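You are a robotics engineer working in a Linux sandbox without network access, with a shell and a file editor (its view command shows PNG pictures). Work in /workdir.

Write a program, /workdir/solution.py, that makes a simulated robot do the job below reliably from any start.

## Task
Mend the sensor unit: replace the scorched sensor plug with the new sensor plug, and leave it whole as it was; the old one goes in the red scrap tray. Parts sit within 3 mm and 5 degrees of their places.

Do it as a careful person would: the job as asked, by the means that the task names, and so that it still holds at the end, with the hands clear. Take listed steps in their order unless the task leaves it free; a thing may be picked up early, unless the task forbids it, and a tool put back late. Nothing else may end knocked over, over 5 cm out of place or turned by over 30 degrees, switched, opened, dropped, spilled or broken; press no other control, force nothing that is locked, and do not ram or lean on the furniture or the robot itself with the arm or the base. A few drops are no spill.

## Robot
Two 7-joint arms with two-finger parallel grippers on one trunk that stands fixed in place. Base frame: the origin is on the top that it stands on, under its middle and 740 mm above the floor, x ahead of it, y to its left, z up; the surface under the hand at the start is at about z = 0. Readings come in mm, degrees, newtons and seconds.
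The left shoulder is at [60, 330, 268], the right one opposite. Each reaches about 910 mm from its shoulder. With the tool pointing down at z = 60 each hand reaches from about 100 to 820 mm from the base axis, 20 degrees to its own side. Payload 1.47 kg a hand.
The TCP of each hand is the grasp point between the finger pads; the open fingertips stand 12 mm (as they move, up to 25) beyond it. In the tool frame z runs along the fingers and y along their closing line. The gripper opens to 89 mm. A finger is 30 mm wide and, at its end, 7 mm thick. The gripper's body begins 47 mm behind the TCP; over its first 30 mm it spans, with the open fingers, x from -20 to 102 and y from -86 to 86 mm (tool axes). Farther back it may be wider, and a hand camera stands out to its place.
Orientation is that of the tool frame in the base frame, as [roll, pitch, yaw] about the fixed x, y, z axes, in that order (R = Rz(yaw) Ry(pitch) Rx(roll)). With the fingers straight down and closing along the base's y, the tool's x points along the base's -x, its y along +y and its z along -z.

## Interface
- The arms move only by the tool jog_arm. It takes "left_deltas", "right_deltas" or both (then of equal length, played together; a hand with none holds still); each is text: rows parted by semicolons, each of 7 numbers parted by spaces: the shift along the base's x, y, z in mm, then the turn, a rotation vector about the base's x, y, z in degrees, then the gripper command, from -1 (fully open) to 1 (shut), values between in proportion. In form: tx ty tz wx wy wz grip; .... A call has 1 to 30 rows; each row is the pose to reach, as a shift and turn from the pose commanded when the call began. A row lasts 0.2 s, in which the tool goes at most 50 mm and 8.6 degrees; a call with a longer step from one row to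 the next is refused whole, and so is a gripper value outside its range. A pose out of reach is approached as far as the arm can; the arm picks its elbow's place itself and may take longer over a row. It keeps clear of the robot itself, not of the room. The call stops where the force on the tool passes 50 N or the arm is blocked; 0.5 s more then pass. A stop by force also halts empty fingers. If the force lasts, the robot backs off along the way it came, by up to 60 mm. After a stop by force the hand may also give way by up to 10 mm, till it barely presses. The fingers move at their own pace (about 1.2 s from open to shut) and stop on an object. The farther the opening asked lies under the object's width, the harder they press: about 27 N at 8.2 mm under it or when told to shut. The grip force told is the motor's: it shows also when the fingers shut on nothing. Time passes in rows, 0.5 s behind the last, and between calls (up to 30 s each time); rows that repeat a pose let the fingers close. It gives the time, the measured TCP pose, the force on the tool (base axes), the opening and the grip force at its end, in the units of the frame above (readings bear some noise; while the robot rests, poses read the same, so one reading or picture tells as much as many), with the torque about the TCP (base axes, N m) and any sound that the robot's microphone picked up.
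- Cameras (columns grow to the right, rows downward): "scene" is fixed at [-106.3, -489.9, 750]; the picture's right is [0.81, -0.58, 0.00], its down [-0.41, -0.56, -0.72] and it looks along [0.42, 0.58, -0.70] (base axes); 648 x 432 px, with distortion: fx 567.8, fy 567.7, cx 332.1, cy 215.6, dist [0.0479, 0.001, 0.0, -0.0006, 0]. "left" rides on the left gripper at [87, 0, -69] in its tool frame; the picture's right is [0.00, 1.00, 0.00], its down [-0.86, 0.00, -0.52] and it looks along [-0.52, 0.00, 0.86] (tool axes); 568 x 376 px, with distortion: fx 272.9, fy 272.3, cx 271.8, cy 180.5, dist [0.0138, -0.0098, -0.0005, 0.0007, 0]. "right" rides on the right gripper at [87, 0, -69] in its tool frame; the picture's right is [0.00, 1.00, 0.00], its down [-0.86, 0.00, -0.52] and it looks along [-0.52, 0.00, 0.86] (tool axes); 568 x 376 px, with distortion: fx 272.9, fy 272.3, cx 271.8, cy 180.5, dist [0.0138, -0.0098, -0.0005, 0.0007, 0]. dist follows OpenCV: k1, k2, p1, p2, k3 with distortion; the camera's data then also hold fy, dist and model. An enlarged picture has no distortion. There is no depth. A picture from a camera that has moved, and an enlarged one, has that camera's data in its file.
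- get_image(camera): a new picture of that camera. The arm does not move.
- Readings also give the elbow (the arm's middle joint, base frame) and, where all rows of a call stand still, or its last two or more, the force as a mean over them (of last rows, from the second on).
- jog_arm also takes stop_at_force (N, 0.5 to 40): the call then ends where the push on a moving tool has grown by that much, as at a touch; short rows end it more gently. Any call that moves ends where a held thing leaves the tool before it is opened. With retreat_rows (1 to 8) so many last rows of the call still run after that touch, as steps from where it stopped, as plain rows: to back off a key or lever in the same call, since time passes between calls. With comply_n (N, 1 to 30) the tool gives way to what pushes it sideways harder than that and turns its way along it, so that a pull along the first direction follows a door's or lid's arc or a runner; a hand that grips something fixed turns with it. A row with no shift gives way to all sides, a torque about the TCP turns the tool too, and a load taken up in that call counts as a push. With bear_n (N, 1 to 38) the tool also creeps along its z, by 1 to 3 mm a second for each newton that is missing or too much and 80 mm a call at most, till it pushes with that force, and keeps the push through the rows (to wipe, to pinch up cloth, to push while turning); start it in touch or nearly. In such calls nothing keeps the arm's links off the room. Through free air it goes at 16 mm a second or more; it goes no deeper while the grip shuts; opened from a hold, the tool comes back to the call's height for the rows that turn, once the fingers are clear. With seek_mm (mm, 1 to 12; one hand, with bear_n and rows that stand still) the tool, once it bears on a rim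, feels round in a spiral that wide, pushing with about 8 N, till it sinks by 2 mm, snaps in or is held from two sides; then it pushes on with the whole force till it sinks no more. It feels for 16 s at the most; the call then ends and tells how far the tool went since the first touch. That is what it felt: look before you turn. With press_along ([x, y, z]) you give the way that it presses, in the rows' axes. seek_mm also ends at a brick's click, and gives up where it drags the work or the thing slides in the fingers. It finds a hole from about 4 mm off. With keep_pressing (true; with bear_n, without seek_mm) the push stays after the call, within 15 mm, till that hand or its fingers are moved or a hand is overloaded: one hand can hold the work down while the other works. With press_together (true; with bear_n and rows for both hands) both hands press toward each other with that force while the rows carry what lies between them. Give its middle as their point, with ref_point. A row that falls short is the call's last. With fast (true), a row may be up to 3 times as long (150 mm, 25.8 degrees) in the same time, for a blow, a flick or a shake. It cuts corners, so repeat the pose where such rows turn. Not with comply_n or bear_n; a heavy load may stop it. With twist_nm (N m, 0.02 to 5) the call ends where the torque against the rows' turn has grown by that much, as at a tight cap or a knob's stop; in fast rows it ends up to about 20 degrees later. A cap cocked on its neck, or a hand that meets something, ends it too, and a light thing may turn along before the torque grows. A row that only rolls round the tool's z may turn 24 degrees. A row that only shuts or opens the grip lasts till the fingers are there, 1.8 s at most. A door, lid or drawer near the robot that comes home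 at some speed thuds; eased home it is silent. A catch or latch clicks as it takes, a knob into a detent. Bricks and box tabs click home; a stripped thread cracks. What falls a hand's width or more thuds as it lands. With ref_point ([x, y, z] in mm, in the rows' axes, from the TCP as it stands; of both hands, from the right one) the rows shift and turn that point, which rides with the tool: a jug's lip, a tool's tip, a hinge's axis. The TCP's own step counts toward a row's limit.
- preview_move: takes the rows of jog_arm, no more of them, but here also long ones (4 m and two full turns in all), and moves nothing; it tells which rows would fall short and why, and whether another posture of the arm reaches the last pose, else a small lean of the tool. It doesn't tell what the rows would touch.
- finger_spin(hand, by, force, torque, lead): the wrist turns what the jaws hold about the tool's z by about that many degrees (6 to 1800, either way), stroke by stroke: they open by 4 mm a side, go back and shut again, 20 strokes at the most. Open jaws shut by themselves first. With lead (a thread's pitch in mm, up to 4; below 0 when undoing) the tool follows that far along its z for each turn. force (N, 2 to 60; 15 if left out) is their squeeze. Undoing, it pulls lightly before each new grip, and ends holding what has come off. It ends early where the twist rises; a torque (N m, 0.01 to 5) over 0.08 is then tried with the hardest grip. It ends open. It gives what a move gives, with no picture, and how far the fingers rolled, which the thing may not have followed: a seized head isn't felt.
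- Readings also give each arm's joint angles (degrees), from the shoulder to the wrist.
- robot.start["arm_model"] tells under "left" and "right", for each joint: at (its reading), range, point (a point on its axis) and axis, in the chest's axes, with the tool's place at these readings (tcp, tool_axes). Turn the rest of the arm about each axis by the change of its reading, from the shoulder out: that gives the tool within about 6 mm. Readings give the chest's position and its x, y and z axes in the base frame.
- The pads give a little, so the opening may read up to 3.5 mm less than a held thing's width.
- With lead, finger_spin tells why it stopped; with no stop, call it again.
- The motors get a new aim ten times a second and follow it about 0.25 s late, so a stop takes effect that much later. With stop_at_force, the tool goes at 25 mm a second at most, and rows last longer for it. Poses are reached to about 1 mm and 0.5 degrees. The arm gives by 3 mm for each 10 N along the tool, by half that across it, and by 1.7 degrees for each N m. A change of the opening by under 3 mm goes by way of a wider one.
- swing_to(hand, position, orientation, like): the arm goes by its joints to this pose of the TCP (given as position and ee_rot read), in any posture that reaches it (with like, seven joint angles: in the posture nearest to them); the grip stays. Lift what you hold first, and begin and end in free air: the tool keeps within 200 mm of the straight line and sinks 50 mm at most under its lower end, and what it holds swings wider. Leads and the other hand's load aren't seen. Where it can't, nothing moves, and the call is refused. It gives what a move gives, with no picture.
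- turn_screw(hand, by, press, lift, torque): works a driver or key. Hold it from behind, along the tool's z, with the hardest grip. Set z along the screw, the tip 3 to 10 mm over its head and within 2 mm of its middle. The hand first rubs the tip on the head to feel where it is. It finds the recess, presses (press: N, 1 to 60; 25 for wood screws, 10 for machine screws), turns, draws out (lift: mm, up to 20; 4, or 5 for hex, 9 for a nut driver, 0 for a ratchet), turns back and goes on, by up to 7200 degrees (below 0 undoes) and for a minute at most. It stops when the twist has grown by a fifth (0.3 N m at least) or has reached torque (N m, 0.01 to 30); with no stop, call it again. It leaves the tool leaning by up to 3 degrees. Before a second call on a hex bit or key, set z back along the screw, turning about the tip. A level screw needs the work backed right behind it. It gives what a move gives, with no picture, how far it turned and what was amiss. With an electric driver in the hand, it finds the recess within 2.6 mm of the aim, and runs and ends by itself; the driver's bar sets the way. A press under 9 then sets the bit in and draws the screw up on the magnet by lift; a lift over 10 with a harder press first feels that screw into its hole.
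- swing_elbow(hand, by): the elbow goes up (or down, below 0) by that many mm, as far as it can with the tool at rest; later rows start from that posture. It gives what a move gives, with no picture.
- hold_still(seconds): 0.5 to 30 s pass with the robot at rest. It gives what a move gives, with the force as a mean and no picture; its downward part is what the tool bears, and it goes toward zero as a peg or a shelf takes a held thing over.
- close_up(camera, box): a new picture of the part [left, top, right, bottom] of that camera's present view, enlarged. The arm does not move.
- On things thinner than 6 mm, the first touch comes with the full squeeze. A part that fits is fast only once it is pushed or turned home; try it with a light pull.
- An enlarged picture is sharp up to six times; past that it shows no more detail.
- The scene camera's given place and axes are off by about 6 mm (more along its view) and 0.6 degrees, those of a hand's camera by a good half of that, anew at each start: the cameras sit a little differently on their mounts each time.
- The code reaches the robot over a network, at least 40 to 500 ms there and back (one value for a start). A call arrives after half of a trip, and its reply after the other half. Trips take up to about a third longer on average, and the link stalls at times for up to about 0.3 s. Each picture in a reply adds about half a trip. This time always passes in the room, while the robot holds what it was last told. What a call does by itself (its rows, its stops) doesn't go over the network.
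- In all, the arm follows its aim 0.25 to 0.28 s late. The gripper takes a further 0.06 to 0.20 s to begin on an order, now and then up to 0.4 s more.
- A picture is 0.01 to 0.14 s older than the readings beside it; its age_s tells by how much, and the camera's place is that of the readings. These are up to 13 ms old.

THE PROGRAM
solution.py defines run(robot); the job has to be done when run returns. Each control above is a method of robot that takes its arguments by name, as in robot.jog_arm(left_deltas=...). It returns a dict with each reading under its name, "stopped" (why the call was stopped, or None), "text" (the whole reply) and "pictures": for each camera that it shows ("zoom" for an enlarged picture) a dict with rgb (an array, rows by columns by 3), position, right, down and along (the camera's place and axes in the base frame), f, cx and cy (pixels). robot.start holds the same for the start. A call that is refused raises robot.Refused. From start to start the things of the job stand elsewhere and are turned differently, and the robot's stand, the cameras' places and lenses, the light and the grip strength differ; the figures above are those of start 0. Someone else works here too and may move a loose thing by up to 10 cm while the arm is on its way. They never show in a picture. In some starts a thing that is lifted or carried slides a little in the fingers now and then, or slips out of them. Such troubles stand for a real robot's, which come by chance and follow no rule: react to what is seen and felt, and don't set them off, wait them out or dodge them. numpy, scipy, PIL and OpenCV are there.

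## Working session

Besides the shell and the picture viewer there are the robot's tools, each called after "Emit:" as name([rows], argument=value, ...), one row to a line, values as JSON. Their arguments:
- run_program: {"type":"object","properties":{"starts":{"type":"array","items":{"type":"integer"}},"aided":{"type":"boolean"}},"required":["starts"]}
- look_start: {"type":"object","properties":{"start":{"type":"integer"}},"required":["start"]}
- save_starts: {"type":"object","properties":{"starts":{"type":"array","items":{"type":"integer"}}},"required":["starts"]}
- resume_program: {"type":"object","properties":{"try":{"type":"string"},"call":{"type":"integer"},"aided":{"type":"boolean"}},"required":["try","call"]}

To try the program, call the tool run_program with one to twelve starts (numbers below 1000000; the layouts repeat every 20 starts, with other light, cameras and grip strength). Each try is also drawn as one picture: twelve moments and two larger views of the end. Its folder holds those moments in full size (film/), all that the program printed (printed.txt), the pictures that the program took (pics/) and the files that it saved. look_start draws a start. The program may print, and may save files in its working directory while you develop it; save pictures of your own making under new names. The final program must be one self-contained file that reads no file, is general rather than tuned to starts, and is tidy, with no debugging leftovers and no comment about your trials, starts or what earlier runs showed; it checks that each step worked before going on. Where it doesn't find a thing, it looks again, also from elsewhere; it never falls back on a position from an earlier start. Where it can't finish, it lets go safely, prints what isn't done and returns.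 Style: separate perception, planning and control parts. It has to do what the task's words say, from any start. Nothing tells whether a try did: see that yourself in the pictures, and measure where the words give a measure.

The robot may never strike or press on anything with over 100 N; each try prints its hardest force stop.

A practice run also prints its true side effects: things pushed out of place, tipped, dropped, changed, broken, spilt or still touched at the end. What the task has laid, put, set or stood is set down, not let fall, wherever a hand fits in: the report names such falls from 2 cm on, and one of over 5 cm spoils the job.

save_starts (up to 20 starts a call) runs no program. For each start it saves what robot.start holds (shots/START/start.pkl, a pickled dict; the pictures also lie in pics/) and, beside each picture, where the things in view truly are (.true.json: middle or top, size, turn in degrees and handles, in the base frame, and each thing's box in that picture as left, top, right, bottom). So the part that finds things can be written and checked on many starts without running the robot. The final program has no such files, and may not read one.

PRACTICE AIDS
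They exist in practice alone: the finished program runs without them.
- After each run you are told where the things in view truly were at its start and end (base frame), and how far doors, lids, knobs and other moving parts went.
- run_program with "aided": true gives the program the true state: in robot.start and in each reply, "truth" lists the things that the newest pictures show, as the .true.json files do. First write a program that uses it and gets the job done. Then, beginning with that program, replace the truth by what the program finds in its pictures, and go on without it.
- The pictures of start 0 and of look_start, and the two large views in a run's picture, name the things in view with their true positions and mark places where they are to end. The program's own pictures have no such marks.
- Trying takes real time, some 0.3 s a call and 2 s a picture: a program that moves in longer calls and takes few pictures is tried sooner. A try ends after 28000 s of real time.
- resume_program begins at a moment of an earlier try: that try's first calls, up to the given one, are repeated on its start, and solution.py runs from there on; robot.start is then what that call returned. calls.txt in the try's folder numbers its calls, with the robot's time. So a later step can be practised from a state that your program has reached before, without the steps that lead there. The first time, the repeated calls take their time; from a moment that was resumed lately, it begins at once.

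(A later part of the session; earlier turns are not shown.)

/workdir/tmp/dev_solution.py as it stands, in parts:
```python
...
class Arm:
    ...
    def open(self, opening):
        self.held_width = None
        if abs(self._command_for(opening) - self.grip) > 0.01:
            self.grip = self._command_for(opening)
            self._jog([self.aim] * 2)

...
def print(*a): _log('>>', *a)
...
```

View /workdir/tmp/a.png

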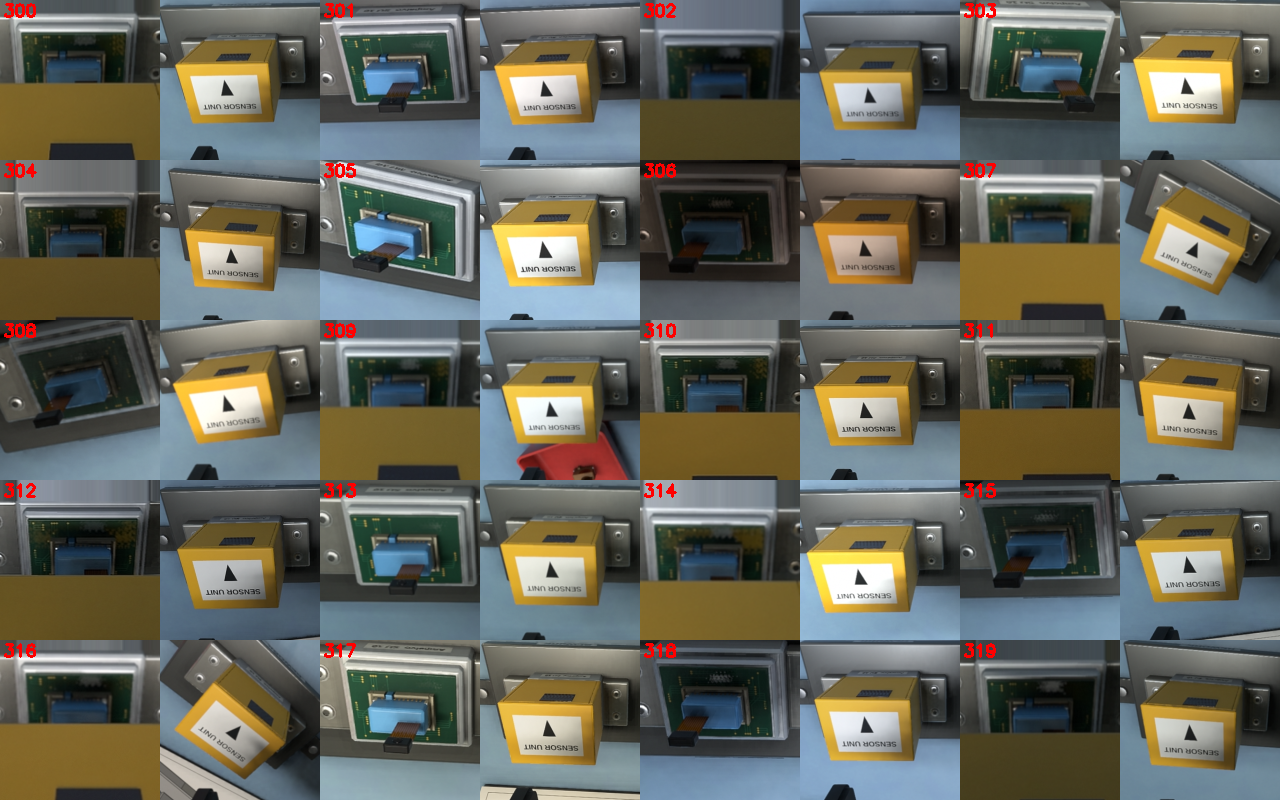

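View /workdir/runs/053_start312/film.png

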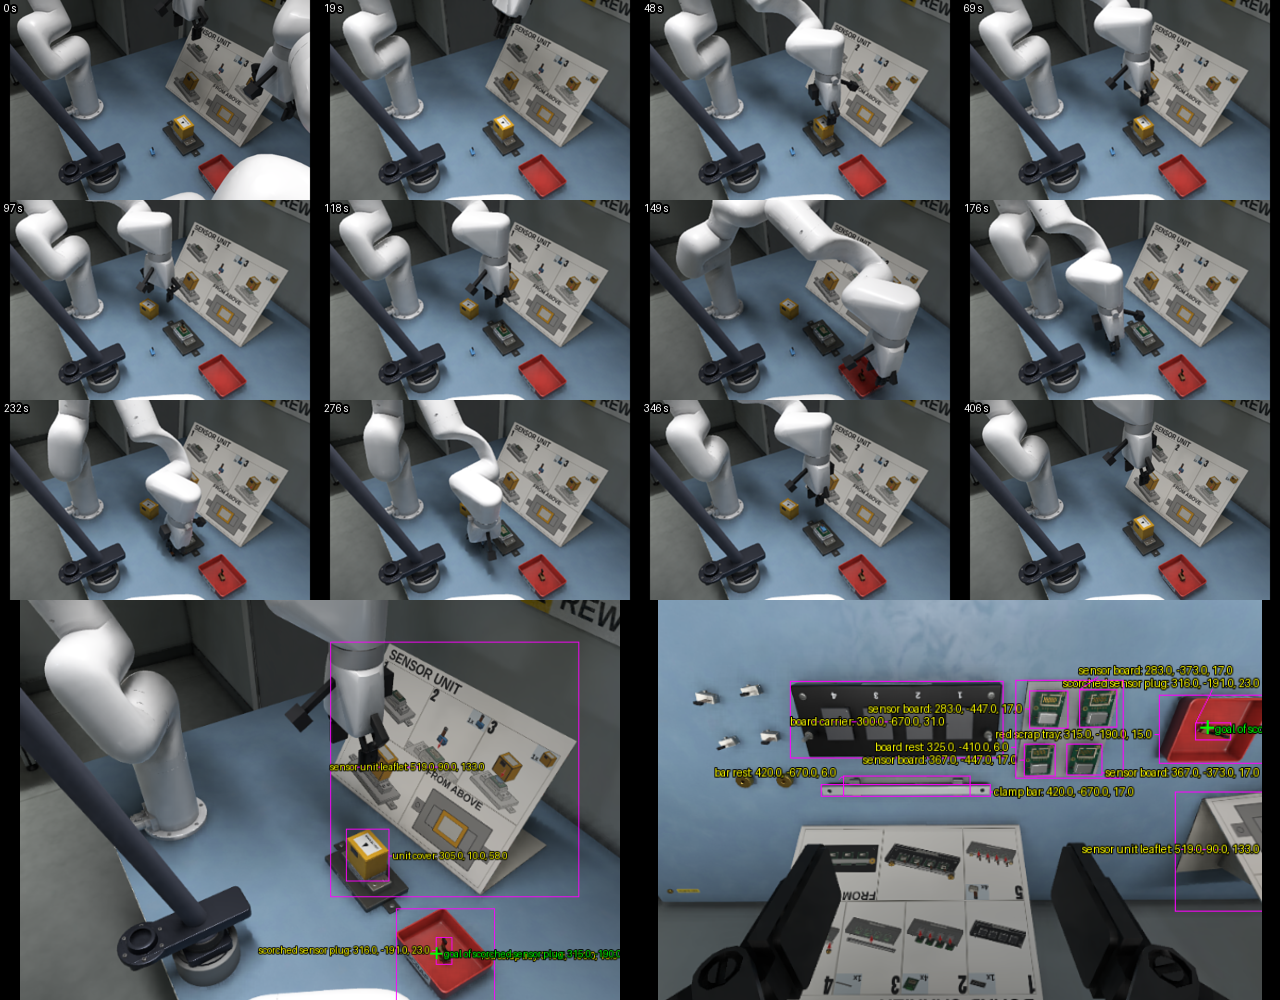

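```bash
cd /workdir; python - <<'EOF'
import glob,re
m={'jog_arm':'j','preview_move':'p','hold_still':'h','close_up':'C','get_image':'G','swing_to':'S'}
def seq(d):
    L=[l.split() for l in open(d+'/calls.txt')]
    return ''.join(m.get(l[3],'?') for l in L if len(l)>3)
for d in ['runs/050_start1056','runs/050_start1084']+sorted(glob.glob('runs/05[23]_start3*')):
    n=open(d+'/printed.txt').read().count('slipped')
    if n or '050' in d:
        s=re.sub('h+','h',re.sub('p+','p',seq(d)))
        picks=[x.start() for x in re.finditer('Cjjjp',s)]
        print(d[-9:],n,[s[i+4:i+22] for i in picks])
EOF
```

```text
start1056 0 ['pjhjjjjhpjhCpjhCpj', 'pjhGjjjjhpjhCpjhCG', 'pjjjhpjhCpjhCpjhCp', 'pjhCjhjjjjhpjhShpj', 'pjjjhpjhCpjhCpjhCp', 'pjhCjhjjjjhpjhCpjh']
start1084 0 ['pjhjjjjhpjhCpjhCpj', 'pjhGjjjpjhjjjjhpjh', 'pjhGjjjjhpjhCpjhCG', 'pjhCjhjjjjhpjhCpjh', 'pjhCjhjjjjhpjhCpjh']
_start301 1 ['pjhjjjjhpjhCpjhCpj', 'pjjjhpjhCpjhCpjhCp', 'pjhGjjjjhpjhCpjhCG', 'pjhCjhjjjjhpjhCpjh', 'pjhCjhjjjjhpjhCpjh']
_start305 1 ['pjhjjjjhpjhCpjhCpj', 'pjhGjjjjhpjhCpjhCG', 'pjhCjhjjjjjhpjhCpj', 'pjjjhpjhCpjhCpjhCp', 'pjhCjhjjjjhpjhCpjh']
_start306 1 ['pjhjjjjhpjhCpjhCpj', 'pjhGjjjjhpjhCpjhCG', 'pjhjjjpjhjjjjhpjhC', 'pjhCjhjjjjhpjhCpjh', 'pjhCjhjjjjhpjhCpjh']
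_start311 1 ['pjhjjjjhpjhCpjhCpj', 'pjhGjjjjhpjhCpjhCG', 'pjjjpjhjjjjhpjhCpj', 'pjhCjhjjjjhpjhCpjh', 'pjhCjhjjjjhpjhCpjh']
_start312 2 ['pjhjjjjhpjhCpjhCpj', 'pjhGjjjjhpjhCpjhCG', 'pjjjhpjhCpjhCpjhCp', 'pjjjhpjhCpjhCpjhCp', 'pjjhjjjjhpjhCpjhCp', 'pjhCjhjjjjhpjhCpjh', 'pjhCjhjjjjhpjhCpjh']
_start314 1 ['pjhjjjjhpjhCpjhCpj', 'pjhGjjjjhpjhCpjhCG', 'pjhCjhjjjjhpjhCpjh', 'pjjjhpjhCpjhCpjhCp', 'pjhCjhjjjjhpjhCpjh']
_start316 1 ['pjjjhpjhCpjhCpjhCp', 'pjhGjjjjhpjhCpjhCG', 'pjhCjhjjjjhpjhCpjh', 'pjhCjhjjjjhpjhShpj']
```

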